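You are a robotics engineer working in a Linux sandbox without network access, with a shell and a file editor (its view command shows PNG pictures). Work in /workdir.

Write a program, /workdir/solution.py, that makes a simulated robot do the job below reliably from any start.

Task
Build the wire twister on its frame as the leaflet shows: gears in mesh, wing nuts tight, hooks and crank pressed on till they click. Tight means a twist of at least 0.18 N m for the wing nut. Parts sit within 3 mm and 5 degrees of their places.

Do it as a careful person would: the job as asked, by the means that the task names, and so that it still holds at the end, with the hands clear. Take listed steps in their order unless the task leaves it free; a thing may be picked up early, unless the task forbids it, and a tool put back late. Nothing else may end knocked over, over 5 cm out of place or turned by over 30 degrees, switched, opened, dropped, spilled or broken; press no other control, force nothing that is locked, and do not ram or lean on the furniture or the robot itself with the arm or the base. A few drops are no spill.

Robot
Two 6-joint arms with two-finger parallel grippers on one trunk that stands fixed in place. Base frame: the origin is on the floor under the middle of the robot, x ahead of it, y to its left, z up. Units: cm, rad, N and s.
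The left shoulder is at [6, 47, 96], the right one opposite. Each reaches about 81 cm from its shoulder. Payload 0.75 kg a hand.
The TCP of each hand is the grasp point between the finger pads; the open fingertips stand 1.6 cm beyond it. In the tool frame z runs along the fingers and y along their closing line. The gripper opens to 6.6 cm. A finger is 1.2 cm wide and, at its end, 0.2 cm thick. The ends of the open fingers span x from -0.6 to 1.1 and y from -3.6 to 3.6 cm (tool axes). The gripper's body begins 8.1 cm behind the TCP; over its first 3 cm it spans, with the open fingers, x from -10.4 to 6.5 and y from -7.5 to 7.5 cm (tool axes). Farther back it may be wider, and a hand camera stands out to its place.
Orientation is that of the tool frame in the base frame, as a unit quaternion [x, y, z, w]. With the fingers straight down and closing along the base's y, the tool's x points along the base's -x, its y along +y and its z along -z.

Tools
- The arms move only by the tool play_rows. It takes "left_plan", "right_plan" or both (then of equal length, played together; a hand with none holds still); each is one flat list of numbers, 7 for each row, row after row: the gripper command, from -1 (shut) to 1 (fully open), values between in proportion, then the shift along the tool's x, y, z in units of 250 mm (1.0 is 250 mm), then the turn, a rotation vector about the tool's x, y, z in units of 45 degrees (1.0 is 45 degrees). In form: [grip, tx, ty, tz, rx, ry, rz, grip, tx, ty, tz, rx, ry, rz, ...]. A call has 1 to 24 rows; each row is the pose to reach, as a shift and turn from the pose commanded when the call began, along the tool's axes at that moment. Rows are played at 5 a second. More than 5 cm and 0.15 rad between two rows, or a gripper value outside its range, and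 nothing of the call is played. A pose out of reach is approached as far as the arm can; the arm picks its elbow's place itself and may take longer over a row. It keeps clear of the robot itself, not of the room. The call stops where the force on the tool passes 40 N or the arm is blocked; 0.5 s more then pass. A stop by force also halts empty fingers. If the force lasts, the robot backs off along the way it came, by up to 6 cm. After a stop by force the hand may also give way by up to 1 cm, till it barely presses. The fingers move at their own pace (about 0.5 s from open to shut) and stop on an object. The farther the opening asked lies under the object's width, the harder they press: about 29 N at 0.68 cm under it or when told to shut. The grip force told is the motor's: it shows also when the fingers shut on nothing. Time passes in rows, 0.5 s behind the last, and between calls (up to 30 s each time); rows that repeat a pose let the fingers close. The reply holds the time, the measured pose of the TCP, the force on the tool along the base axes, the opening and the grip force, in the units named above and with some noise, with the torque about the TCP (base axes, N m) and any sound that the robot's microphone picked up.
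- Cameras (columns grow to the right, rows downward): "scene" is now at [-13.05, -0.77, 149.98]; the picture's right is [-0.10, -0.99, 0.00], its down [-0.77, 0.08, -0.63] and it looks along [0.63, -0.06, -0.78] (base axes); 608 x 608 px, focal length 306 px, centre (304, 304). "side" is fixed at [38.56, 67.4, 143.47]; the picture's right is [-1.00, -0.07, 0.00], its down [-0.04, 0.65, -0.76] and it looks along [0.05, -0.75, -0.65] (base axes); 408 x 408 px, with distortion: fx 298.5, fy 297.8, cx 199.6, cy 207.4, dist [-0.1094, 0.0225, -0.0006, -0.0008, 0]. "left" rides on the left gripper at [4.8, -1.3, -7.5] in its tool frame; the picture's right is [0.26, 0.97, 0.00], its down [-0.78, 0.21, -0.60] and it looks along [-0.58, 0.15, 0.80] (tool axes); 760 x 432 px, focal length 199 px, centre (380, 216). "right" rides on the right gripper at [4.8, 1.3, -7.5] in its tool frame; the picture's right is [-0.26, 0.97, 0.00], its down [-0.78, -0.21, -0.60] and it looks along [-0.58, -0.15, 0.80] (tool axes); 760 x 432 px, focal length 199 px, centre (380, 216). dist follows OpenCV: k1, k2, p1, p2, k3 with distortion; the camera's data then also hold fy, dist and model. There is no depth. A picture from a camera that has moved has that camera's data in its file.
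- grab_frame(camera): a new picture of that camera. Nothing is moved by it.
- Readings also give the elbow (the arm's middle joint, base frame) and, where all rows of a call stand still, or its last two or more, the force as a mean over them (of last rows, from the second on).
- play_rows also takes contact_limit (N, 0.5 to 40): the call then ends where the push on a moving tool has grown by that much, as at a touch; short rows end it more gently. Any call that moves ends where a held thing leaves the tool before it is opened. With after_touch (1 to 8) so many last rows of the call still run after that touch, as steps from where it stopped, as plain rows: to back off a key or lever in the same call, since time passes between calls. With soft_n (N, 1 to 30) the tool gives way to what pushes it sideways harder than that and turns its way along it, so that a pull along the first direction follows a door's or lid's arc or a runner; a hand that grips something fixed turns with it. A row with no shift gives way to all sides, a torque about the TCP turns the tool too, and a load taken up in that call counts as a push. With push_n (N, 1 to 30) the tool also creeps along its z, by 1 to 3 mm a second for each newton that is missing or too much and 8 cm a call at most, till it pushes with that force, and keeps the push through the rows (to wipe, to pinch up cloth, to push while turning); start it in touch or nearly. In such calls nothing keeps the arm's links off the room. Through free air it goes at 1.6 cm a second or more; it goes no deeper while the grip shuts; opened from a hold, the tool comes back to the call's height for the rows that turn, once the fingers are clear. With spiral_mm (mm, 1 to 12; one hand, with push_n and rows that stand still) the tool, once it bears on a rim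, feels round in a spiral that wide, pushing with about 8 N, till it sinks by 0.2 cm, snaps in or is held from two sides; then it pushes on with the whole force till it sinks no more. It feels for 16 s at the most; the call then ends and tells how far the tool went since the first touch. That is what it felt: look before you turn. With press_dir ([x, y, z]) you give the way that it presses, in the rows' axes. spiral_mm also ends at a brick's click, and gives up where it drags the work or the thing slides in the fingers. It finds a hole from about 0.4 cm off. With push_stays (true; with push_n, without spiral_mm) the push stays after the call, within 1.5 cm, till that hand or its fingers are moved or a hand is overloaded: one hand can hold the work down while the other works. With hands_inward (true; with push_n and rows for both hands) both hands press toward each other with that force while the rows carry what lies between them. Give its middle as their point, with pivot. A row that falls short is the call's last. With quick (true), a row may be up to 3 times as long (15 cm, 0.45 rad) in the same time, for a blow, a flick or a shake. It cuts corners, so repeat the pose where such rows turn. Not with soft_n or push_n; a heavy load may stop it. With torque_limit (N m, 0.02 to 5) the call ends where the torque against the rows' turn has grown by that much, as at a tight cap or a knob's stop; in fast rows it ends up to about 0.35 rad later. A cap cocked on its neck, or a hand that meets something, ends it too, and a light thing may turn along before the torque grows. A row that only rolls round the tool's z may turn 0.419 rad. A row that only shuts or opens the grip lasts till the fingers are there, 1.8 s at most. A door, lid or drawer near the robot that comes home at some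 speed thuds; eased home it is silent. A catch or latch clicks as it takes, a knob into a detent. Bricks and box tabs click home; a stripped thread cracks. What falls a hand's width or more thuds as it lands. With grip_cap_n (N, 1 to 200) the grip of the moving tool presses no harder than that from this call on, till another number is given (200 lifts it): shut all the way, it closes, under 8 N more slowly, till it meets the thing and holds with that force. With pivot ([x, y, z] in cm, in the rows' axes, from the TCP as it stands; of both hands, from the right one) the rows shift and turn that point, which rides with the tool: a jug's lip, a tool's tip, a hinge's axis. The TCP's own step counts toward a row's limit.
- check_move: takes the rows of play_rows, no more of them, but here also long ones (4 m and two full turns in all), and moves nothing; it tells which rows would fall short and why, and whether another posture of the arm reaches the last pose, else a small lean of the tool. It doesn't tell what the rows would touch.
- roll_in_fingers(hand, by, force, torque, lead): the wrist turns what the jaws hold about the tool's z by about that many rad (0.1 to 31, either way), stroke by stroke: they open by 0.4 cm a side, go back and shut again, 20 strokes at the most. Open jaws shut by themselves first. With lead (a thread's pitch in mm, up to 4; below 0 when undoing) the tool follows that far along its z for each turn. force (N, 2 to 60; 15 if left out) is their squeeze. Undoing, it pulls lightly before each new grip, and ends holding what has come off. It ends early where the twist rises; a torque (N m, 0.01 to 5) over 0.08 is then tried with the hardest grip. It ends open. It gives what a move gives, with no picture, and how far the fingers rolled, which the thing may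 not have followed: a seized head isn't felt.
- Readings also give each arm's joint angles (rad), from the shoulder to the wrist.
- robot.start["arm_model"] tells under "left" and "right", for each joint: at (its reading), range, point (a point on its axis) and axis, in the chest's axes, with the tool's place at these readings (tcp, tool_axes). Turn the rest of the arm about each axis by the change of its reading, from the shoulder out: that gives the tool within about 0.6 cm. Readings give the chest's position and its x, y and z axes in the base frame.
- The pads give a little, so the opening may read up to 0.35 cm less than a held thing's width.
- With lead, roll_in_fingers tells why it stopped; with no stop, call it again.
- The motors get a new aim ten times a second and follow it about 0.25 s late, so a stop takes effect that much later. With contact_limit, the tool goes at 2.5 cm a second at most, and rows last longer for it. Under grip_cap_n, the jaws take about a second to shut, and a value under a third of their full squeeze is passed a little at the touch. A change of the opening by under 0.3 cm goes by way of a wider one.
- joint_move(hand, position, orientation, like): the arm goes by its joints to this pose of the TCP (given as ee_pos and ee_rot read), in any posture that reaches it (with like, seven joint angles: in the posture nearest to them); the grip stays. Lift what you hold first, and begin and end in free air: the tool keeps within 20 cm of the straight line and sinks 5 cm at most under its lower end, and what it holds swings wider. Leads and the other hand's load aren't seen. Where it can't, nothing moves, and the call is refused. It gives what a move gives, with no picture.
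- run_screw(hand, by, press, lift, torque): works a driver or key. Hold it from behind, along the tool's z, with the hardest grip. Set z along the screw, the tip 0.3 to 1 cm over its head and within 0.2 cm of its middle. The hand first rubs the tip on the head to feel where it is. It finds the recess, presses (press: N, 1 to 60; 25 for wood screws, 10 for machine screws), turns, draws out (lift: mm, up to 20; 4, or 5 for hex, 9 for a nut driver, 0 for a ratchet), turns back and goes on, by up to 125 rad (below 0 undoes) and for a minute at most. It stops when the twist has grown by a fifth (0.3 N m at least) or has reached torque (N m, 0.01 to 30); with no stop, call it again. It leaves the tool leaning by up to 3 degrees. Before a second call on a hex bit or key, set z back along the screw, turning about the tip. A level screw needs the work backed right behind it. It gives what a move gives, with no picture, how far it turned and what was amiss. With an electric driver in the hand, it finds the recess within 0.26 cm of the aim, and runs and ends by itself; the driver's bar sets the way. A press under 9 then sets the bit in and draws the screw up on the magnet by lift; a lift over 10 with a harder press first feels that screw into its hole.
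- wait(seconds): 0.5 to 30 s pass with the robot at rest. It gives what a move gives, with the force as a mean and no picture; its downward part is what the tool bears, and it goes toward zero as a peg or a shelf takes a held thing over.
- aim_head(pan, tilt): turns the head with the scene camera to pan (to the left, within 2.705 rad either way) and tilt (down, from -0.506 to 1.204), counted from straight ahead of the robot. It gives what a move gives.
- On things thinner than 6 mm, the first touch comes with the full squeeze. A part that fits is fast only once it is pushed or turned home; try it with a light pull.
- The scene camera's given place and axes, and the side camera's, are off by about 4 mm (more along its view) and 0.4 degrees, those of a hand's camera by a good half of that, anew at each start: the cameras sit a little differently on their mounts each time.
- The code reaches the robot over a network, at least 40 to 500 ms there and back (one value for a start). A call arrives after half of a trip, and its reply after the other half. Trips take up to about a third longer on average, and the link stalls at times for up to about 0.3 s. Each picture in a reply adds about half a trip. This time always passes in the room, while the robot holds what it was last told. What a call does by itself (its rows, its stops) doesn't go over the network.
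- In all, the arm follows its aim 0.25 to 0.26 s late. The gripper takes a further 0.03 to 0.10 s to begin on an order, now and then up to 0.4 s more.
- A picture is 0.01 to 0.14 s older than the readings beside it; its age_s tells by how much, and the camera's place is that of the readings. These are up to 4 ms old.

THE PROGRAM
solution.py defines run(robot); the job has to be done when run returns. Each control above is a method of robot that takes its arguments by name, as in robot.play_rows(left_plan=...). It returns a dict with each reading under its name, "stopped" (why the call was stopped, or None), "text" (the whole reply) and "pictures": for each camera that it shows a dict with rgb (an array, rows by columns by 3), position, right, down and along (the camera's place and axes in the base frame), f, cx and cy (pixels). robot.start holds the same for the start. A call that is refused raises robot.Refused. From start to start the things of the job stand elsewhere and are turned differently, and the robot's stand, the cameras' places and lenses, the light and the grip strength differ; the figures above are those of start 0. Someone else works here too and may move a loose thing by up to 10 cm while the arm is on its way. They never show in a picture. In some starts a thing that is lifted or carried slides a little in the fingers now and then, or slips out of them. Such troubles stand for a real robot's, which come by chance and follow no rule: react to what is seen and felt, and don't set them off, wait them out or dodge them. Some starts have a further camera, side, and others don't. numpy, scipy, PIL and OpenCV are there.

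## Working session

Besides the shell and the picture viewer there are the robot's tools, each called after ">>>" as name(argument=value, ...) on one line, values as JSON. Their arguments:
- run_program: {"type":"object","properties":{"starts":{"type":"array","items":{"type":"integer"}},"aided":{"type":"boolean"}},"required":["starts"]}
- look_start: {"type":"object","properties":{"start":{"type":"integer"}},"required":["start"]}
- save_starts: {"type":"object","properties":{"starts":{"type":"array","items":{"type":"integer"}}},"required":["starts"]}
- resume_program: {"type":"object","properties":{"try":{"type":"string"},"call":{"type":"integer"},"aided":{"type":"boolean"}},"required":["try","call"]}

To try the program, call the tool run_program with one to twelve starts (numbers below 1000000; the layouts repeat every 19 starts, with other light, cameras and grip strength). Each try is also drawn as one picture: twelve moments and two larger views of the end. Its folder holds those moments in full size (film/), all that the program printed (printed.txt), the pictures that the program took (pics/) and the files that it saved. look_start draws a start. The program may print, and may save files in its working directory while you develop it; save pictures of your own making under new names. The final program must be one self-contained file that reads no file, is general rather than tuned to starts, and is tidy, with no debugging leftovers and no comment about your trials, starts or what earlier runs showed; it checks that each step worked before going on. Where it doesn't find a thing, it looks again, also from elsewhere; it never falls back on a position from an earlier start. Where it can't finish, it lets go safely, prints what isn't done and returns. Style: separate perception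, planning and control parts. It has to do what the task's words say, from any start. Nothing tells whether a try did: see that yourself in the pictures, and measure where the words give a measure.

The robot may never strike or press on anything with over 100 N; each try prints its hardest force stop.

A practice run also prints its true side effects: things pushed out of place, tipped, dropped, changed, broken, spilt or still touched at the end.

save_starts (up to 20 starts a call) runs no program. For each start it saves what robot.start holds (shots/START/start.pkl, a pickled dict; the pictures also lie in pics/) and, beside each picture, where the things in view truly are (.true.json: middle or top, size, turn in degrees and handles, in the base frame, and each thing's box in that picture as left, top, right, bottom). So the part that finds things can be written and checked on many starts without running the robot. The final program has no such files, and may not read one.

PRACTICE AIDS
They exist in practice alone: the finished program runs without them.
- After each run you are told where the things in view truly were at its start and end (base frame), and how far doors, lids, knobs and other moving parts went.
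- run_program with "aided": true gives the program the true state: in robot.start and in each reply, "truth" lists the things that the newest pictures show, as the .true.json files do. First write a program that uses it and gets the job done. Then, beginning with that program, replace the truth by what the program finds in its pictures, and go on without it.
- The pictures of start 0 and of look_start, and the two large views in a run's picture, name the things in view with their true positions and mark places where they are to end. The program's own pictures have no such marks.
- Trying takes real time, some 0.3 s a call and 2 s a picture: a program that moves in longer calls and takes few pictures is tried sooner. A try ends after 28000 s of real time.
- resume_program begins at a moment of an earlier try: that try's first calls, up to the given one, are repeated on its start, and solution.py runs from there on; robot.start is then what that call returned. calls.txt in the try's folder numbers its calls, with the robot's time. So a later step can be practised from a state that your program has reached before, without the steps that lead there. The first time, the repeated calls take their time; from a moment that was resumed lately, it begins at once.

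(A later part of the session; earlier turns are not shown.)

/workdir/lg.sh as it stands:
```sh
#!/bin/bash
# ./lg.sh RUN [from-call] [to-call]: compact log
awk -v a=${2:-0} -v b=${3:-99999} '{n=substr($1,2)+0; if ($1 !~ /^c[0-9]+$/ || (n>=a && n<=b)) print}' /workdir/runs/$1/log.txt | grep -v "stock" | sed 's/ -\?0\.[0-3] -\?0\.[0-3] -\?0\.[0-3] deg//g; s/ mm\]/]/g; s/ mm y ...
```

View /workdir/v/a.png

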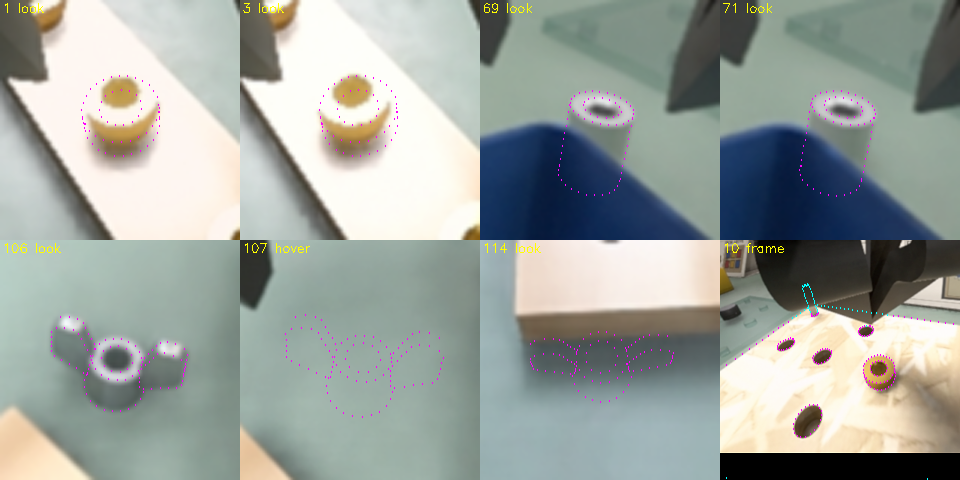

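```bash
cd /workdir && echo 39; ./lg.sh 033_start39 305 450 | grep -v "look\|hover\|closed\|CHECK" | cut -c1-150 | head -50; echo 40; ./lg.sh 033_start40 484 600 | cut -c1-130| sed 's/TEXT play_rows stopped in//; s/the force on the tool passed its limit.*/FORCE/' | head -36
```

```text
39
c308 held 1.64 .73 [.1 -.3 -.1] #73 T(2.1 -1.9 .3)
c308 frame .59 [.3 1.5 0] #74
c313 mouth miss [-.8 .9 -1.9 mm .2 .5 .2 deg]
c314 lowered [.8 -.7 4.2 mm .4 -.5 -.5 deg]
c315 pressed [-.1 .9 .4]
c319 frame .45 [-.2 -.2 0] #75
c319 slot .34 [-.1 -.7 0] #76 T(3.0 -1.8 -.1)
c320 TEXT play_rows stopped in row 6 (left hand): the force on the tool passed its limit at 40 N (the readings are from after the stop); the commanded
c320 SETBACK the left arm was stopped on its way
c326 frame .62 [-8.1 4.4 .0 mm 0 .0 5.3 deg] #77
c357 relay at [30. 4. 74.01]
c357 PLAN sleeve left [ . -18.67 -60.83] .00 [51.58 31.6 74.01]
c369 held 1.65 .61 [.0 -.1 0] #80 T(2.4 .5 -2.1 mm yaw 0 tilt 1)
c375 PLAN sleeve right [ . 64.8 37.99] .00 [30. 4. 74.01]
c385 held 1.64 .61 [.1 .0 0] #83 T(1.3 -.2 .8)
c385 frame .50 [-.6 -.4 0] #84
c390 mouth miss [.5 .2 1.4]
c391 lowered [.1 .0 2.8]
c392 pressed [.5 0 -.3]
c396 frame .49 [.2 .3 0] #85
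c396 slot .46 [-.4 -.5 0] #86 T(1.8 -.7 -.1)
c398 PLAN cover left [ 36. -58.89 -56.64] 1.03 [58.95 17.78 74.01]
c408 held 2.41 .38 [.1 .1 -.1] #89 T(4.7 -18.8 -1.6 mm yaw -91 tilt 0)
c408 frame .25 [.6 .2 0] #90
c413 mouth miss [1.1 -.6 1.3]
c414 lowered [-1.5 2.3 -3.2 mm .7 .2 -.1 deg]
c415 rubbed [-.2 -.2 -3.0]
c416 rubbed [-.1 -.5 -2.7 mm -.1 .5 .5 deg]
c419 held 2.42 .39 [.0 .2 0] #91 T(3.8 -18.9 -2.5 mm yaw -91 tilt 1)
c419 frame .26 [-.2 .1 0] #92
c422 mouth miss [-.3 .1 .6]
c423 lowered [-1.4 1.7 -2.7 mm .5 .6 -.1 deg]
c424 rubbed [.3 -.2 -2.9]
c425 rubbed [-.1 -.7 -2.8 mm -.3 .4 .4 deg]
c428 held 2.41 .35 [.2 .1 -.1 mm .0 .0 -.6 deg] #93 T(3.6 -18.8 -1.3 mm yaw -92 tilt 0)
c428 frame .26 [.5 -.1 0] #94
c430 mouth miss [-.2 .1 1.0]
c431 lowered [-1.8 1.8 -2.3 mm .7 .6 .2 deg]
c432 rubbed [-1.0 -.3 -2.9 mm -.1 .3 .4 deg]
c433 rubbed [-.9 -.9 -2.4]
c436 held 2.41 .32 [.1 .3 -.1] #95 T(4.4 -18.3 -4.7 mm yaw -93 tilt 2)
c436 frame .27 [-.4 .1 .0] #96
c441 mouth miss [-.1 .3 .4]
c442 lowered [-1.2 1.0 -2.6 mm .9 .4 -.3 deg]
c443 rubbed [.1 -.6 -3.2]
c444 rubbed [-.7 -1.3 -3.1]
c446 SETBACK the cover does not go into its place
c448 held 2.41 .38 [.3 .1 -.1 mm .0 .0 -1.3 deg] #97 T(3.7 -18.7 .4 mm yaw -93 tilt 0)
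40
c485 frame .55 [.0 .1 0] #102
c485 slot .84 [0 .0 -.9 mm 0 0 121.3 deg] #103 T(-1.2 5.7 1.1 mm yaw 2 tilt 0)
c485 CHECKPOINT 15 t=1151 cpu=157 rss=324
c487 PLAN cover left [ 42. -55.17 -55.17] 1.58 [56.88 -4.19 78.78]
c489 look .65 [-.1 .3 0] #104 T(-2.7 -8.4 .2 mm yaw -89 tilt 0)
c491 hover .72 [.1 .1 -.3] #105 T(-2.8 -8.6 .5 mm yaw -89 tilt 0)
c497 closed 2.43 [-.2 .6 -1.4] [1.56 .03 2.61]
c498  row 4 (left hand): FORCE
c498 drawn [3.5 18.6 -.2 mm .6 .0 .3 deg] [. 8. .] 2.46
c499  row 4 (left hand): FORCE
c499 drawn [1.3 23.1 -.3 mm .9 .2 .5 deg] [. 6.8 . ] 2.45
c500  row 3 (left hand): FORCE
c500 drawn [1.5 22.7 -.3 mm 1.3 .4 .3 deg] [. 5.78 . ] 2.45
c501  row 3 (left hand): FORCE
c501 drawn [1.5 23.3 -.2 mm 1.8 1.0 .3 deg] [. 4.91 . ] 2.45
c502  row 3 (left hand): FORCE
c502 drawn [1.3 23.7 -.2 mm 2.0 1.1 .2 deg] [. 4.18 . ] 2.45
c503  row 3 (left hand): FORCE
c503 drawn [1.8 22.9 -.3 mm 2.1 1.1 .3 deg] [. 3.55 . ] 2.45
c504  row 3 (left hand): FORCE
c504 drawn [1.8 22.6 -.3 mm 2.1 1.0 .4 deg] [. 3.02 . ] 2.45
c505  row 4 (left hand): FORCE
c505 drawn [1.8 23.0 -.4 mm 2.1 .9 .6 deg] [. 2.56 . ] 2.41
c506  row 3 (left hand): FORCE
c506 drawn [1.8 23.0 -.5 mm 2.1 .9 .5 deg] [. 2.18 . ] 2.41
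c507  row 4 (left hand): FORCE
c507 drawn [2.3 22.7 -.4 mm 2.1 1.0 .6 deg] [. 1.85 . ] 2.41
c508  row 3 (left hand): FORCE
c508 drawn [2.2 23.3 -.7 mm 2.1 1.0 .6 deg] [. 1.57 . ] 2.41
c509  row 3 (left hand): FORCE
c509 drawn [2.3 23.3 -.7 mm 2.4 1.2 .7 deg] [. 1.34 . ] 2.41
c514 frame .45 [.7 .8 0 mm .0 .0 1.6 deg] #106
c514 frame off its goal [-10.3 -164.8 0 mm .0 .0 1.6 deg]
c514 PLAN cover left [ 36. -54.89 -54.89] 1.10 [55.86 -2.67 78.78]
c518 look .79 [.0 -.8 0] #107 T(-2.6 -9.5 .2 mm yaw -89 tilt 0)
c520 hover .77 [-.1 1.0 -.1] #108 T(-2.5 -10.5 .3 mm yaw -89 tilt 0)
```

```bash
cd /workdir && echo 42; ./lg.sh 033_start42 125 215 | grep -v "CHECK" | cut -c1-130 | head -42; echo 43; ./lg.sh 033_start43 660 810 | cut -c1-130 | head -50
```

```text
42
c125 mouth miss [.0 -.3 -.6]
c126 lowered [-.2 -.2 3.0 mm -.2 -.1 .4 deg]
c127 pressed [-.1 -.1 -1.5]
c131 frame .82 [-.4 -.1 0] #13
c131 slot .90 [-.2 -.2 0] #14 T(-3.2 -6.9 -.6)
c131 PLAN bush right [36. 60.22 41. ] .99 [40.77 13.76 74.66]
c133 look .87 [-.9 -.5 0] #15 T(-.7 -5.1 -.6)
c135 hover .98 [.8 1.0 -.8] #16 T(-1.6 -6.1 .2)
c138 closed 1.86 [.1 1.0 2.5] [1.05 .03 2.5 ]
c141 held 1.86 .59 [.2 0 .0] #17 T(-4.2 -7.9 -.1)
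c141 frame .78 [-.2 .4 0] #18
c143 mouth miss [-.3 .4 1.7]
c144 lowered [-.7 -.1 2.2]
c145 pressed [-1.4 -.8 -4.2]
c147 wiggled [-1.6 -.7 -4.1]
c149 wiggled [-1.3 -.7 -4.3]
c152 held 1.82 .58 [.1 -.1 .0] #19 T(-3.5 -7.0 -.7 mm yaw -0 tilt 2)
c152 frame .78 [-.3 -.3 0] #20
c153 mouth miss [-.2 .2 2.2]
c154 lowered [-.5 -.1 1.3]
c155 rubbed [-.5 -.1 2.9]
c156 pressed [-1.1 -.5 -4.3 mm -.1 .4 -.2 deg]
c158 wiggled [-.9 -.4 -4.5]
c160 wiggled [-1.2 -.6 -4.3]
c163 held 1.84 .57 [.1 -.1 .0] #21 T(-4.0 -8.2 -.6 mm yaw -0 tilt 2)
c163 frame .78 [.7 .5 0] #22
c165 mouth miss [-.3 -.2 .7]
c166 lowered [-1.5 -.4 .6 mm -.2 .5 .2 deg]
c167 rubbed [.4 .5 3.9]
c168 pressed [-.7 -.2 -4.1 mm 0 .4 -.3 deg]
c170 wiggled [-.8 -.2 -4.1]
c172 wiggled [-.9 -.3 -4.1]
c175 held 1.85 .57 [.2 -.1 .0] #23 T(-3.9 -8.0 -.8 mm yaw 0 tilt 1)
c175 frame .77 [.2 -.1 0] #24
c176 mouth miss [.2 .3 -.3]
c177 lowered [-1.4 -.9 .6]
c178 rubbed [.2 .4 3.3]
c179 pressed [-1.3 -1.0 -4.4 mm -.3 .4 -.2 deg]
c181 wiggled [-.9 -.6 -4.4 mm -.4 .2 -.1 deg]
c183 wiggled [-1.0 -.9 -4.4 mm -.1 .5 -.4 deg]
c185 SETBACK the middle bush does not go into its place
c187 held 1.85 .59 [.2 0 .0] #25 T(-1.3 -6.0 -.3 mm yaw -0 tilt 1)
43
c662 look 1.07 [-.3 .0 0] #127
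c664 hover 1.04 [1.1 .9 -1.0] #128
c668 closed 1.78 [-.7 -.1 .4 mm -.5 .2 0 deg] [.97 .02 2.08]
c672 held 1.75 .85 [3.0 3.9 -.9] #129
c672 frame .58 [.0 -.5 0] #130
c674 mouth miss [-.5 -.5 -1.7]
c675 lowered [.6 .4 3.0]
c676 pressed 3 [-1.5 -2.0 -6.8 mm -.7 .4 .1 deg] 1.75
c677 pressed 6 [-1.4 -1.8 -6.6 mm -.5 .4 -.1 deg] 1.75
c678 pressed 10 [-.1 .6 -.4] 1.76
c679 pressed 15 [.4 -.3 1.6] 1.77
c680 pressed 20 [1.4 .6 1.4] 1.73
c681 pressed 25 [.8 .1 1.8 mm 0 -.4 -.1 deg] 1.73
c684 held 1.76 .40 [4.9 5.8 .9] #131
c684 frame .56 [.2 .1 0] #132
c686 mouth miss [.6 .3 .1]
c687 lowered [.8 .0 4.5]
c688 pressed 3 [-.5 -.7 -.6] 1.76
c689 pressed 6 [.1 .4 -.9] 1.76
c690 pressed 10 [-.6 .0 -.2] 1.76
c691 pressed 15 [.5 .7 0] 1.74
c692 pressed 20 [-.7 -.3 .2] 1.76
c693 pressed 25 [2.3 3.5 .6 mm 1.0 -.2 -.5 deg] 1.77
c696 held 1.77 -.14 [-.2 -.1 0] #133
c696 frame .59 [.1 .2 0] #134
c701 mouth miss [.7 -.2 .4]
c702 lowered [-.3 -.3 .8]
c703 rubbed [-1.2 .7 1.1]
c704 rubbed [-.5 -.7 1.0]
c707 held 1.77 .09 [3.9 5.9 -10.2] #135
c707 frame .59 [0 .0 0] #136
c708 mouth miss [-.2 -.2 -.5]
c709 lowered [1.3 .3 8.0]
c710 pressed 3 [1.8 .3 7.0 mm .4 -.6 -.1 deg] 1.77
c711 pressed 6 [1.6 .7 2.9 mm .5 -.2 -.3 deg] 1.77
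c712 pressed 10 [2.5 1.6 3.1 mm .6 -.4 -.3 deg] 1.77
c713 pressed 15 [3.2 1.9 11.6 mm .7 -.9 -.2 deg] 1.77
c714 pressed 20 [6.1 5.0 11.8 mm 1.7 -1.4 -.5 deg] 1.77
c715 pressed 25 [5.4 4.4 11.6 mm 1.7 -1.2 -.7 deg] 1.77
c717 SETBACK the far hook does not go into its place
c720 held 1.77 .17 [6.2 4.4 -11.3] #137
c726 frame .63 [-.2 0 0] #138
c754 PLAN hook right [ 36. -27.41 57.69] 1.31 [ 58.2 -44.64 73.89]
c756 look .58 [.5 1.8 0] #139
c758 hover .45 [-1.2 -.3 .1] #140
c760 closed 2.22 [-.7 .2 .3] [ .98 -.01 2.09]
c760 SETBACK the fingers have missed a hook
c764 frame .62 [.2 .2 .0] #141
c806 PLAN hook right [ 36. -27.55 57.7 ] 1.31 [ 57.82 -44.78 73.89]
c808 look .40 [6.6 1.2 .0] #142
```

```bash
cd /workdir; ls; wc -l src/*.py dev.py
```

```text
build.sh
dev.py
devlib.py
ds.py
fitlib.py
lg.sh
lib.py
mont.py
off.py
ov.py
pics
plot.py
prog.py
res.sh
runs
shots
solution.py
src
start0
v
   195 src/a_geometry.py
   135 src/b_shapes.py
   192 src/c_kit.py
   152 src/d_vision.py
   124 src/e_calib.py
   173 src/f_search.py
   278 src/g_planning.py
   331 src/h_control.py
   173 src/i_lookout.py
   238 src/j_job.py
    96 dev.py
  2087 total
```

```bash
cd /workdir; cat src/a_geometry.py src/b_shapes.py src/c_kit.py
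```

```text
"""Builds the wire twister of the leaflet on its frame.

The program has five parts: geometry (poses, arm kinematics, shapes of the kit), perception,
planning, control and the job itself. Units are cm, rad, N and s. A pose is a 4 x 4 matrix.
"""
import functools
import itertools
from dataclasses import dataclass, field

import cv2
import numpy as np
from scipy.optimize import least_squares
from scipy.spatial.transform import Rotation

# ======================================================================================
# Geometry: poses
# ======================================================================================

DEG = np.pi / 180
UP = np.array([0.0, 0.0, 1.0])
LEVEL = np.array([1.0, 1.0, 0.0])


class Setback(Exception):
    """A step did not work out."""


def pose(position=(0, 0, 0), rotation=None):
    result = np.eye(4)
    result[:3, 3] = position
    if rotation is not None:
        result[:3, :3] = rotation
    return result


def turn(vector):
    return cv2.Rodrigues(np.array(vector, float))[0]


def turn_vector(rotation):
    return Rotation.from_matrix(rotation[:3, :3]).as_rotvec()


def about_z(angle):
    c, s = np.cos(angle), np.sin(angle)
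    return np.array([[c, -s, 0], [s, c, 0], [0, 0, 1]])


def about_y(angle):
    c, s = np.cos(angle), np.sin(angle)
    return np.array([[c, 0, s], [0, 1, 0], [-s, 0, c]])


def inverse(frame):
    return pose(-frame[:3, :3].T @ frame[:3, 3], frame[:3, :3].T)


def apply(frame, points):
    return np.asarray(points, float) @ frame[:3, :3].T + frame[:3, 3]


def shifted(frame, shift):
    return pose(frame[:3, 3] + shift, frame[:3, :3])


def raised(frame, height):
    return shifted(frame, height * UP)


def spun(frame, point, angle):
    """The pose turned about the upright through a point."""
    return pose(point, about_z(angle)) @ shifted(frame, -point)


def nudged(frame, change):
    """The pose shifted by change[:3] and turned about its origin by change[3:], in outer axes."""
    return pose(frame[:3, 3] + change[:3], turn(change[3:6]) @ frame[:3, :3])


def difference(goal, start):
    """The change that nudges start into goal."""
    return np.r_[goal[:3, 3] - start[:3, 3], turn_vector(goal[:3, :3] @ start[:3, :3].T)]


def between(start, end, share):
    return nudged(start, share * difference(end, start))


def yaw_of(frame):
    return np.arctan2(frame[1, 0] - frame[0, 1], frame[0, 0] + frame[1, 1])


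def lean_of(frame):
    return np.arccos(np.clip(frame[2, 2], -1, 1))


def spacing(a, b):
    """Level distance between two poses."""
    return np.linalg.norm(a[:2, 3] - b[:2, 3])


def wrap(angle, period=2 * np.pi):
    return (angle + period / 2) % period - period / 2


def unit(vectors):
    return vectors / np.maximum(np.linalg.norm(vectors, axis=-1, keepdims=True), 1e-9)


def ramp(value, low, high):
    return np.clip((value - low) / (high - low), 0, 1)


def ring(radius, height, count, centre=(0, 0)):
    angles = np.arange(count) * 2 * np.pi / count
    return np.c_[centre[0] + radius * np.cos(angles), centre[1] + radius * np.sin(angles),
                 np.full(count, height)]


# ======================================================================================
# Geometry: the arms
# ======================================================================================

SHOULDERS = {"left": np.array([6.0, 47.0, 96.0]), "right": np.array([6.0, -47.0, 96.0])}
JOINT_SIGNS = {"left": np.array([-1, 1, 1, -1, 1, -1]), "right": np.ones(6)}
UPPER_ARM = np.array([5.95, 0.0, 30.0])
FOREARM = 30.0
HAND_LENGTH = 19.97
FINGERS_DOWN = np.diag([-1.0, 1.0, -1.0])
FULL_OPENING = 6.6


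def links(joints):
    """Elbow, wrist and TCP (from the shoulder), the joint axes and the tool's rotation."""
    base = about_z(joints[0])
    forearm = base @ about_y(joints[1] + joints[2])
    rolled = forearm @ about_z(joints[3])
    hand = rolled @ about_y(joints[4])
    elbow = base @ about_y(joints[1]) @ UPPER_ARM
    wrist = elbow + FOREARM * forearm[:, 2]
    points = np.array([elbow, wrist, wrist + HAND_LENGTH * hand[:, 2]])
    axes = np.array([UP, base[:, 1], base[:, 1], forearm[:, 2], rolled[:, 1], hand[:, 2]])
    return points, axes, hand @ about_z(joints[5])


def forward(side, joints):
    points, _, rotation = links(joints)
    return pose(SHOULDERS[side] + points[2], rotation)


def jacobian(joints):
    """Shift and turn of the tool (rows) for a turn of each joint (columns)."""
    (elbow, wrist, tcp), axes, _ = links(joints)
    pivots = np.array([0 * UP, 0 * UP, elbow, wrist, wrist, wrist])
    return np.c_[np.cross(axes, tcp - pivots), axes].T


def solve_joints(side, tool):
    """Joint angles of the elbow-up posture; out of reach, the elbow is straight."""
    wrist = tool[:3, 3] - HAND_LENGTH * tool[:3, 2] - SHOULDERS[side]
    upper, offset = np.linalg.norm(UPPER_ARM), np.arctan2(UPPER_ARM[0], UPPER_ARM[2])
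    bend = np.arccos(np.clip((wrist @ wrist - upper ** 2 - FOREARM ** 2) / (2 * upper * FOREARM), -1, 1))
    base = np.arctan2(wrist[1], wrist[0])
    shoulder = (np.arctan2(np.hypot(*wrist[:2]), wrist[2]) - offset
                - np.arctan2(FOREARM * np.sin(bend), upper + FOREARM * np.cos(bend)))
    rest = (about_z(base) @ about_y(shoulder + bend + offset)).T @ tool[:3, :3]
    return np.array([base, shoulder, bend + offset, np.arctan2(rest[1, 2], rest[0, 2]),
                     np.arccos(np.clip(rest[2, 2], -1, 1)), np.arctan2(rest[2, 1], -rest[2, 0])])


def gravity_levers(joints):
    """For each joint the lever (m) with which the weight beyond it turns it."""
    (elbow, wrist, tcp), axes, _ = links(joints)
    beyond = np.array([0 * UP, (elbow + wrist) / 4 + tcp / 2, 0.4 * wrist + 0.6 * tcp - elbow,
                       tcp - wrist, tcp - wrist, 0 * UP])
    return (axes[:, 1] * beyond[:, 0] - axes[:, 0] * beyond[:, 1]) / 100


def hand_rotation(azimuth, tilt):
    """Fingers down, closing level, their tips swung out toward the azimuth by the tilt."""
    return about_z(azimuth) @ about_y(-tilt) @ FINGERS_DOWN


def span(side, place):
    return np.linalg.norm(SHOULDERS[side] - place[:3, 3])


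def nearer_side(place):
    return min(SHOULDERS, key=lambda side: span(side, place))


def bearing(side, point):
    return np.arctan2(point[1] - SHOULDERS[side][1], point[0] - SHOULDERS[side][0])


# ======================================================================================
# Geometry: shapes, as far as their edges show in a picture
# ======================================================================================

class Lathe:
    """An upright solid of revolution; its profile lists (radius, height) from the bottom up."""

    def __init__(self, profile, centre=(0, 0), rims=None, step=0.22):
        self.radii, self.heights = np.array(profile, float).T
        self.centre, self.step = np.array(centre, float), step
        self.rims = profile if rims is None else rims

    def edges(self):
        return [circle_edge(radius, height, self.centre, self.step) for radius, height in self.rims]

    def silhouette(self, eye):
        away = eye[:2] - self.centre
        distance, azimuth = np.linalg.norm(away), np.arctan2(away[1], away[0])
        found = []
        for r0, r1, z0, z1 in zip(self.radii, self.radii[1:], self.heights, self.heights[1:]):
            if z1 - z0 < self.step:
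                continue
            cosine = (r0 + (r1 - r0) / (z1 - z0) * (eye[2] - z0)) / max(distance, 1e-6)
            if abs(cosine) < 1:
                for angle in azimuth + np.arccos(cosine) * np.array([-1, 1]):
                    out = np.array([np.cos(angle), np.sin(angle)])
                    found.append(line_edge(np.r_[self.centre + r0 * out, z0],
                                           np.r_[self.centre + r1 * out, z1], self.step))
        return found

    def contains(self, points):
        radius = np.interp(points[..., 2], self.heights, self.radii, left=0, right=0)
        between = (points[..., 2] > self.heights[0] + 0.02) & (points[..., 2] < self.heights[-1] - 0.02)
        return between & (np.linalg.norm(points[..., :2] - self.centre, axis=-1) < radius - 0.02)


class Prism:
    """A polygon drawn out between two heights, in axes that may be turned against the shape's."""
    GRID = 0.02

    def __init__(self, polygon, bottom, top, axes=np.eye(3), step=0.22, faces=(0, 1), corners=True):
        self.polygon, self.levels = np.array(polygon, float), (bottom, top)
        self.axes, self.step, self.faces, self.corners = axes, step, faces, corners
        self.origin = self.polygon.min(0) - 3 * self.GRID
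        cells = np.round((self.polygon - self.origin) / self.GRID).astype(np.int32)
        mask = cv2.fillPoly(np.zeros(cells.max(0)[::-1] + 4, np.uint8), [cells], 1)
        self.mask = cv2.erode(mask, np.ones((3, 3))).astype(bool)

    def edges(self):
        found = []
        for a, b in zip(self.polygon, np.roll(self.polygon, -1, 0)):
            found += [line_edge(np.r_[a, self.levels[face]], np.r_[b, self.levels[face]], self.step)
                      for face in self.faces]
            if self.corners:
                found.append(line_edge(np.r_[a, self.levels[0]], np.r_[a, self.levels[1]], self.step))
        return [(points @ self.axes.T, tangents @ self.axes.T) for points, tangents in found]

    def silhouette(self, eye):
        return []

    def contains(self, points):
        local = points @ self.axes
        cells = np.clip(np.round((local[..., :2] - self.origin) / self.GRID).astype(int),
                        0, np.array(self.mask.shape[::-1]) - 1)
        return (self.mask[cells[..., 1], cells[..., 0]]
                & (local[..., 2] > self.levels[0] + 0.02) & (local[..., 2] < self.levels[1] - 0.02))


class Mounted:
    """A solid set at a place within a greater shape. One that is not drawn only hides others."""

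    def __init__(self, solid, place, drawn):
        self.solid, self.place, self.back, self.drawn = solid, place, inverse(place), drawn

    def edges(self):
        return moved_edges(self.solid.edges(), self.place) if self.drawn else []

    def silhouette(self, eye):
        return moved_edges(self.solid.silhouette(apply(self.back, eye)), self.place) if self.drawn else []

    def contains(self, points):
        return self.solid.contains(apply(self.back, points))


def moved_edges(edges, place):
    return [(apply(place, points), tangents @ place[:3, :3].T) for points, tangents in edges]


def circle_edge(radius, height, centre=(0, 0), step=0.22):
    points = ring(radius, height, max(10, int(2 * np.pi * radius / step)), centre)
    return points, unit(np.cross(UP, points - np.r_[centre, height]))


def line_edge(start, end, step=0.22):
    start, end = np.array(start, float), np.array(end, float)
    count = max(1, round(np.linalg.norm(end - start) / step))
    return (start + np.outer((np.arange(count) + 0.5) / count, end - start),
            np.tile(unit(end - start), (count, 1)))


def rectangle(x0, x1, y0, y1):
    return [(x0, y0), (x1, y0), (x1, y1), (x0, y1)]


class Shape:
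    """Solids, further edges on them (marks) and spots of known colour (paint)."""
    SIGHT_STEPS = np.geomspace(0.08, 6, 22)

    def __init__(self, name, solids, marks=(), paint=None, period=0.0, slack=0.65, clarity=0.75, core=None):
        self.name, self.solids, self.marks, self.paint = name, solids, list(marks), paint or {}
        self.period = period  # the turn after which it looks the same; 0 for a round thing
        self.slack = slack  # how far from its origin the middle of its colour may seem to be
        self.clarity = clarity  # the share of its edges and colours that a good picture shows
        self.core = core  # a round piece of it, which can be found before its turn is known
        self.edges = [edge for solid in solids for edge in solid.edges()] + self.marks

    def contains(self, points):
        inside = np.zeros(points.shape[:-1], bool)
        for solid in self.solids:
            inside |= solid.contains(points)
        return inside

    def in_sight(self, points, eye):
        rays = points[:, None] + unit(eye - points)[:, None] * self.SIGHT_STEPS[:, None]
        return ~self.contains(rays).any(1)

    def contour(self, eye):
        """Points and tangents of the edges that are seen from the eye, all in the shape's axes."""
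        edges = self.edges + [edge for solid in self.solids for edge in solid.silhouette(eye)]
        points, tangents = (np.vstack(column) for column in zip(*edges))
        seen = self.in_sight(points, eye)
        seen &= np.abs(np.sum(tangents * unit(eye - points), axis=1)) < 0.97
        return points[seen], tangents[seen]


# ======================================================================================
# Geometry: the kit and the fingers
# ======================================================================================

TABLE_HEIGHT = 74.0
BOARD_HEIGHT = 2.6
BENCH = ((24, 78), (-58, 44))  # the stretch of table, in x and y, on which things are looked for

# The frame's origin is on top of its board, over the middle hole; x points away from the robot.
# A part's origin is the middle of its underside.
HOLES = {"middle": (0, 0), "left": (0, 4.26), "far": (3.689, -2.13), "near": (-3.689, -2.13),
         "crank": (0, -4.86)}
STUDS = {"far": (4.7, 5.12), "near": (-4.7, -8.18)}
STUD_HEIGHT = 3.75
THREAD_PITCH = 0.125
GEAR_MODULE = 0.3
GEAR_PIN = 1.4
WHEEL_TOP = 2.2
COVER_THICKNESS = 0.8
BOARD_SIDES = (-6.6, 6.6, -10.29, 7.29)
COVER_SIDES = (-6.2, 6.2, -9.7, 6.7)


def stud(centre):
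    return Lathe([(0.39, 0), (0.39, STUD_HEIGHT - 0.1), (0.29, STUD_HEIGHT)], centre,
                 rims=[(0.39, 0), (0.29, STUD_HEIGHT)], step=0.3)


def gear_shape(name, teeth, radius, height, colour):
    pitch = GEAR_MODULE * teeth / 2
    tooth = np.array([(pitch - 0.38, -0.21), (pitch, -0.2), (pitch + 0.3, -0.09),
                      (pitch + 0.3, 0.09), (pitch, 0.2), (pitch - 0.38, 0.21)])
    outline = np.vstack([tooth @ about_z(2 * np.pi * k / teeth)[:2, :2].T for k in range(teeth)])
    shaft = Lathe([(radius, WHEEL_TOP), (radius, height - 0.2), (radius - 0.17, height)],
                  rims=[(radius, WHEEL_TOP), (radius - 0.17, height)])
    return Shape(name, [Prism(outline, GEAR_PIN, WHEEL_TOP, corners=False), shaft],
                 paint={colour: ring(pitch - 0.55, WHEEL_TOP, 12), f"not {colour}": ring(pitch + 1.2, GEAR_PIN, 12)},
                 period=2 * np.pi / teeth, slack=0.4 + 0.25 * pitch, clarity=0.55)


def nut_shape():
    wing = np.array([(0.75, 0.38), (1.8, 0.9), (1.8, 1.9), (1.55, 2.1), (1.1, 2.1), (0.66, 1.15)])
    upright = np.array([[1.0, 0, 0], [0, 0, -1], [0, 1, 0]])
    wings = [Prism(wing * [sign, 1], -0.19, 0.19, upright, corners=False) for sign in (1, -1)]
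    hub = Shape("hub", [Lathe([(0.83, 0), (0.67, 1.15)])], [circle_edge(0.42, 1.15)])
    return Shape("wing nut", hub.solids + wings, hub.marks, period=np.pi, slack=0.9, clarity=0.55, core=hub,
                 paint={"steel": ring(0.45, 1.15, 8), "table": ring(2.4, 0, 12)})


FRAME = Shape("frame",
              [Prism(rectangle(*BOARD_SIDES), -2.0, 0, step=0.6, faces=(1,), corners=False)]
              + [stud(centre) for centre in STUDS.values()],
              [circle_edge(0.72, 0, centre) for centre in HOLES.values()],
              paint={"pale": ring(5.9, 0, 16, (0, -1.5)), "not pale": ring(12, -BOARD_HEIGHT, 16, (0, -1.5))},
              period=2 * np.pi, slack=3.5, clarity=0.7)
BUSH = Shape("bush", [Lathe([(0.7, 0.9), (0.7, 1.2), (1.0, 1.2), (1.0, 1.8)], rims=[(1.0, 1.2), (1.0, 1.8)])],
             [circle_edge(0.54, 1.8)], paint={"brass": ring(0.7, 1.8, 8), "not brass": ring(1.9, 0.8, 12), "not table": ring(1.6, 1.2, 12)})
LARGE_GEAR = gear_shape("large gear", 18, 0.6, 4.1, "yellow")
CRANK_GEAR = gear_shape("crank gear", 14, 0.7, 4.9, "red")
SMALL_GEAR = gear_shape("small gear", 10, 0.6, 4.9, "white")
SLEEVE = Shape("sleeve", [Lathe([(0.9, 0), (0.9, 2.2)])], [circle_edge(0.54, 2.2)],
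               paint={"steel": ring(0.7, 2.2, 8), "table": ring(2.0, 0, 12)}, slack=1.2, clarity=0.88)
KNOB = Lathe([(1.2, 1.0), (1.2, 2.4), (1.1, 2.5)], rims=[(1.2, 1.0), (1.15, 2.47)])
COVER = Shape("cover", [KNOB],
              Prism(rectangle(*COVER_SIDES), 0, COVER_THICKNESS, step=0.7, corners=False).edges()
              + [circle_edge(0.66, COVER_THICKNESS, HOLES[name], 0.4) for name in HOLES if name != "middle"],
              paint={"black": ring(0.6, 2.2, 8), "not black": ring(2.6, 0.8, 12)},
              period=2 * np.pi, slack=1.0, clarity=0.5, core=Shape("knob", [KNOB]))
NUT = nut_shape()
HOOK = Shape("hook", [Lathe([(0.93, 0), (0.93, 1.6), (0.4, 2.1)], rims=[(0.93, 0), (0.93, 1.6)])],
             paint={"blue": ring(0.55, 1.3, 8), "not blue": ring(2.0, 0, 12)})
CRANK_HUB = Lathe([(1.08, 0), (1.08, 1.45)])
CRANK = Shape("crank", [CRANK_HUB, Prism(rectangle(0.8, 3.0, -0.58, 0.58), 0.1, 0.75),
                        Lathe([(0.66, 1.1), (0.66, 3.5), (0.45, 3.7)], (2.42, 0), rims=[(0.45, 3.7)])],
              paint={"black": ring(0.5, 1.1, 8), "not black": ring(2.2, 0, 12), "red": ring(0.3, 3.3, 4, (2.42, 0))},
              period=2 * np.pi, slack=1.4, clarity=0.62, core=Shape("hub", [CRANK_HUB]))


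@dataclass(eq=False)
class Kind:
    """A sort of part, and how it is taken and put in."""
    shape: Shape
    count: int
    width: float  # between the fingers
    tips: float  # height of the fingertips over its underside when they hold it
    depth: float  # how far it slides into or onto its place
    pillars: tuple  # upright cylinders (x, y, radius, height) that it fills
    stand: float = 0.0  # how far the stand that it is laid out in reaches round it; 0 for none
    sideways: float = None  # how far the hand's azimuth may be from its own x (None: any way)
    facing: float = 0.0  # the turn from its own x to that azimuth
    swing: float = 0.0  # how far it is turned clockwise at its place

    @property
    def height(self):
        return max(pillar[3] for pillar in self.pillars)

    @property
    def radius(self):
        return max(np.hypot(x, y) + radius for x, y, radius, _ in self.pillars)

    @property
    def rest(self):
        """The height of its underside over the table where it is laid out."""
        return 0.6 if self.stand else 0.0


def slab(x0, x1, y0, y1, height):
    """Upright cylinders that about fill a rectangle."""
    return tuple((x, y, 2.3, height) for x in np.linspace(x0 + 1.9, x1 - 1.9, 4) for y in np.linspace(y0 + 1.9, y1 - 1.9, 5))


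BUSHES = Kind(BUSH, 5, 2.0, 1.15, 1.2, ((0, 0, 1.0, 1.8),), stand=2.4)
LARGE_GEARS = Kind(LARGE_GEAR, 1, 1.2, 2.5, GEAR_PIN, ((0, 0, 3.0, WHEEL_TOP), (0, 0, 0.6, 4.1)), stand=4.2)
CRANK_GEARS = Kind(CRANK_GEAR, 1, 1.4, 2.9, GEAR_PIN, ((0, 0, 2.4, WHEEL_TOP), (0, 0, 0.7, 4.9)), stand=4.2)
SMALL_GEARS = Kind(SMALL_GEAR, 3, 1.2, 2.9, GEAR_PIN, ((0, 0, 1.8, WHEEL_TOP), (0, 0, 0.6, 4.9)), stand=4.2)
SLEEVES = Kind(SLEEVE, 2, 1.8, 0.6, STUD_HEIGHT, ((0, 0, 0.9, 2.2),))
COVERS = Kind(COVER, 1, 2.4, 1.15, 1.7, ((0, 0, 1.2, 2.5),) + slab(*COVER_SIDES, COVER_THICKNESS))
NUTS = Kind(NUT, 2, 3.6, 0.65, 0.75, ((0, 0, 0.85, 1.15), (1.2, 0, 0.6, 2.1), (-1.2, 0, 0.6, 2.1)),
            sideways=0.0, facing=np.pi / 2, swing=50 * DEG)
HOOKS = Kind(HOOK, 3, 1.86, 0.55, 1.0, ((0, 0, 0.93, 2.1), (0, 0, 0.75, 4.1)))
CRANKS = Kind(CRANK, 1, 2.16, 0.5, 1.0, ((0, 0, 1.08, 1.45), (1.5, 0, 0.65, 0.75), (2.42, 0, 0.7, 3.7)),
              sideways=15 * DEG)
KINDS = (BUSHES, LARGE_GEARS, CRANK_GEARS, SMALL_GEARS, SLEEVES, COVERS, NUTS, HOOKS, CRANKS)
MESHING = (SMALL_GEARS, CRANK_GEARS)
KEYED = MESHING + (COVERS,)
CLICKING = (HOOKS, CRANKS)


@dataclass(eq=False)
class Slot:
    """A place on the frame, and the kind of part that belongs there."""
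    name: str
    kind: Kind
    spot: tuple
    height: float


COVER_TOP = 2.2 + COVER_THICKNESS
SLOTS = ([Slot(f"{name} bush", BUSHES, HOLES[name], -1.2) for name in ("crank", "far", "middle", "near", "left")]
         + [Slot("large gear", LARGE_GEARS, HOLES["middle"], -0.8)]
         + [Slot(f"{name} gear", SMALL_GEARS, HOLES[name], -0.8) for name in ("left", "far", "near")]
         + [Slot("crank gear", CRANK_GEARS, HOLES["crank"], -0.8)]
         + [Slot(f"{name} sleeve", SLEEVES, spot, 0) for name, spot in STUDS.items()]
         + [Slot("cover", COVERS, HOLES["middle"], 2.2)]
         + [Slot(f"{name} wing nut", NUTS, STUDS[name], COVER_TOP) for name in ("near", "far")]
         + [Slot(f"{name} hook", HOOKS, HOLES[name], COVER_TOP + 0.1) for name in ("left", "far", "near")]
         + [Slot("crank", CRANKS, HOLES["crank"], COVER_TOP + 0.1)])


@dataclass(eq=False)
class Part:
    kind: Kind
    place: np.ndarray
    score: float = 1.0


def assembly_shape(parts):
    """The frame with these parts on it, whose places are in its axes. Teeth, wings and sleeves have play."""
    solids, marks = list(FRAME.solids), list(FRAME.marks)
    for part in parts:
        solids += [Mounted(solid, part.place, isinstance(solid, Lathe) and part.kind is not SLEEVES)
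                   for solid in part.kind.shape.solids]
        marks += moved_edges(part.kind.shape.marks, part.place) if part.kind in (BUSHES, COVERS) else []
    return Shape("frame", solids, marks, FRAME.paint, FRAME.period, FRAME.slack, FRAME.clarity)


# One finger in the tool's axes, with y counted outward from its pad; the tips are off the TCP in x.
FINGER_TIP = np.array([(-0.15, 0, 1.57), (0.8, 0, 1.57), (-0.15, 0.27, 1.57), (0.8, 0.27, 1.57)])
FINGER_HULLS = [
    np.vstack([FINGER_TIP, [(-2.6, 0.65, -5.2), (-2.6, 2.6, -5.2), (1.87, 0.55, -3.6), (1.87, 2.5, -3.6),
                            (1.6, 0.65, -5.4), (1.6, 2.8, -5.4)]]),
    np.array([(x, y, z) for x, z in ((1.8, -3.5), (2.35, -3.85), (2.62, -4.4), (2.55, -5.0), (1.7, -5.6))
              for y in (0.68, 3.0)]),
    np.array([(x, y, z) for x in (-2.7, 1.9) for y in (0.75, 3.1) for z in (-5.2, -7.2)])]
FINGER_EDGES = [((-0.15, 0, 1.57), (-1.23, 0.29, -1.43)), ((-0.15, 0, 1.57), (0.8, 0, 1.57)),
                ((0.8, 0.27, 1.57), (1.42, 1.54, -1.43))]
FINGER_RAIL = np.array([(x, y, z) for x in (-3, -9) for y in (-12, 12) for z in (-5.6, -7.3)])


def on_fingers(points, opening):
    """Points of the one finger, set on the two fingers of a gripper that is so far open."""
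    return [(np.array(points) + [0, opening / 2, 0]) * [1, sign, 1] for sign in (1, -1)]


def hand_hulls(opening):
    return [hull for piece in FINGER_HULLS for hull in on_fingers(piece, opening)] + [FINGER_RAIL]


def finger_shape(opening):
    return Shape("fingers", [], [line_edge(*ends, 0.15) for edge in FINGER_EDGES for ends in on_fingers(edge, opening)])
```

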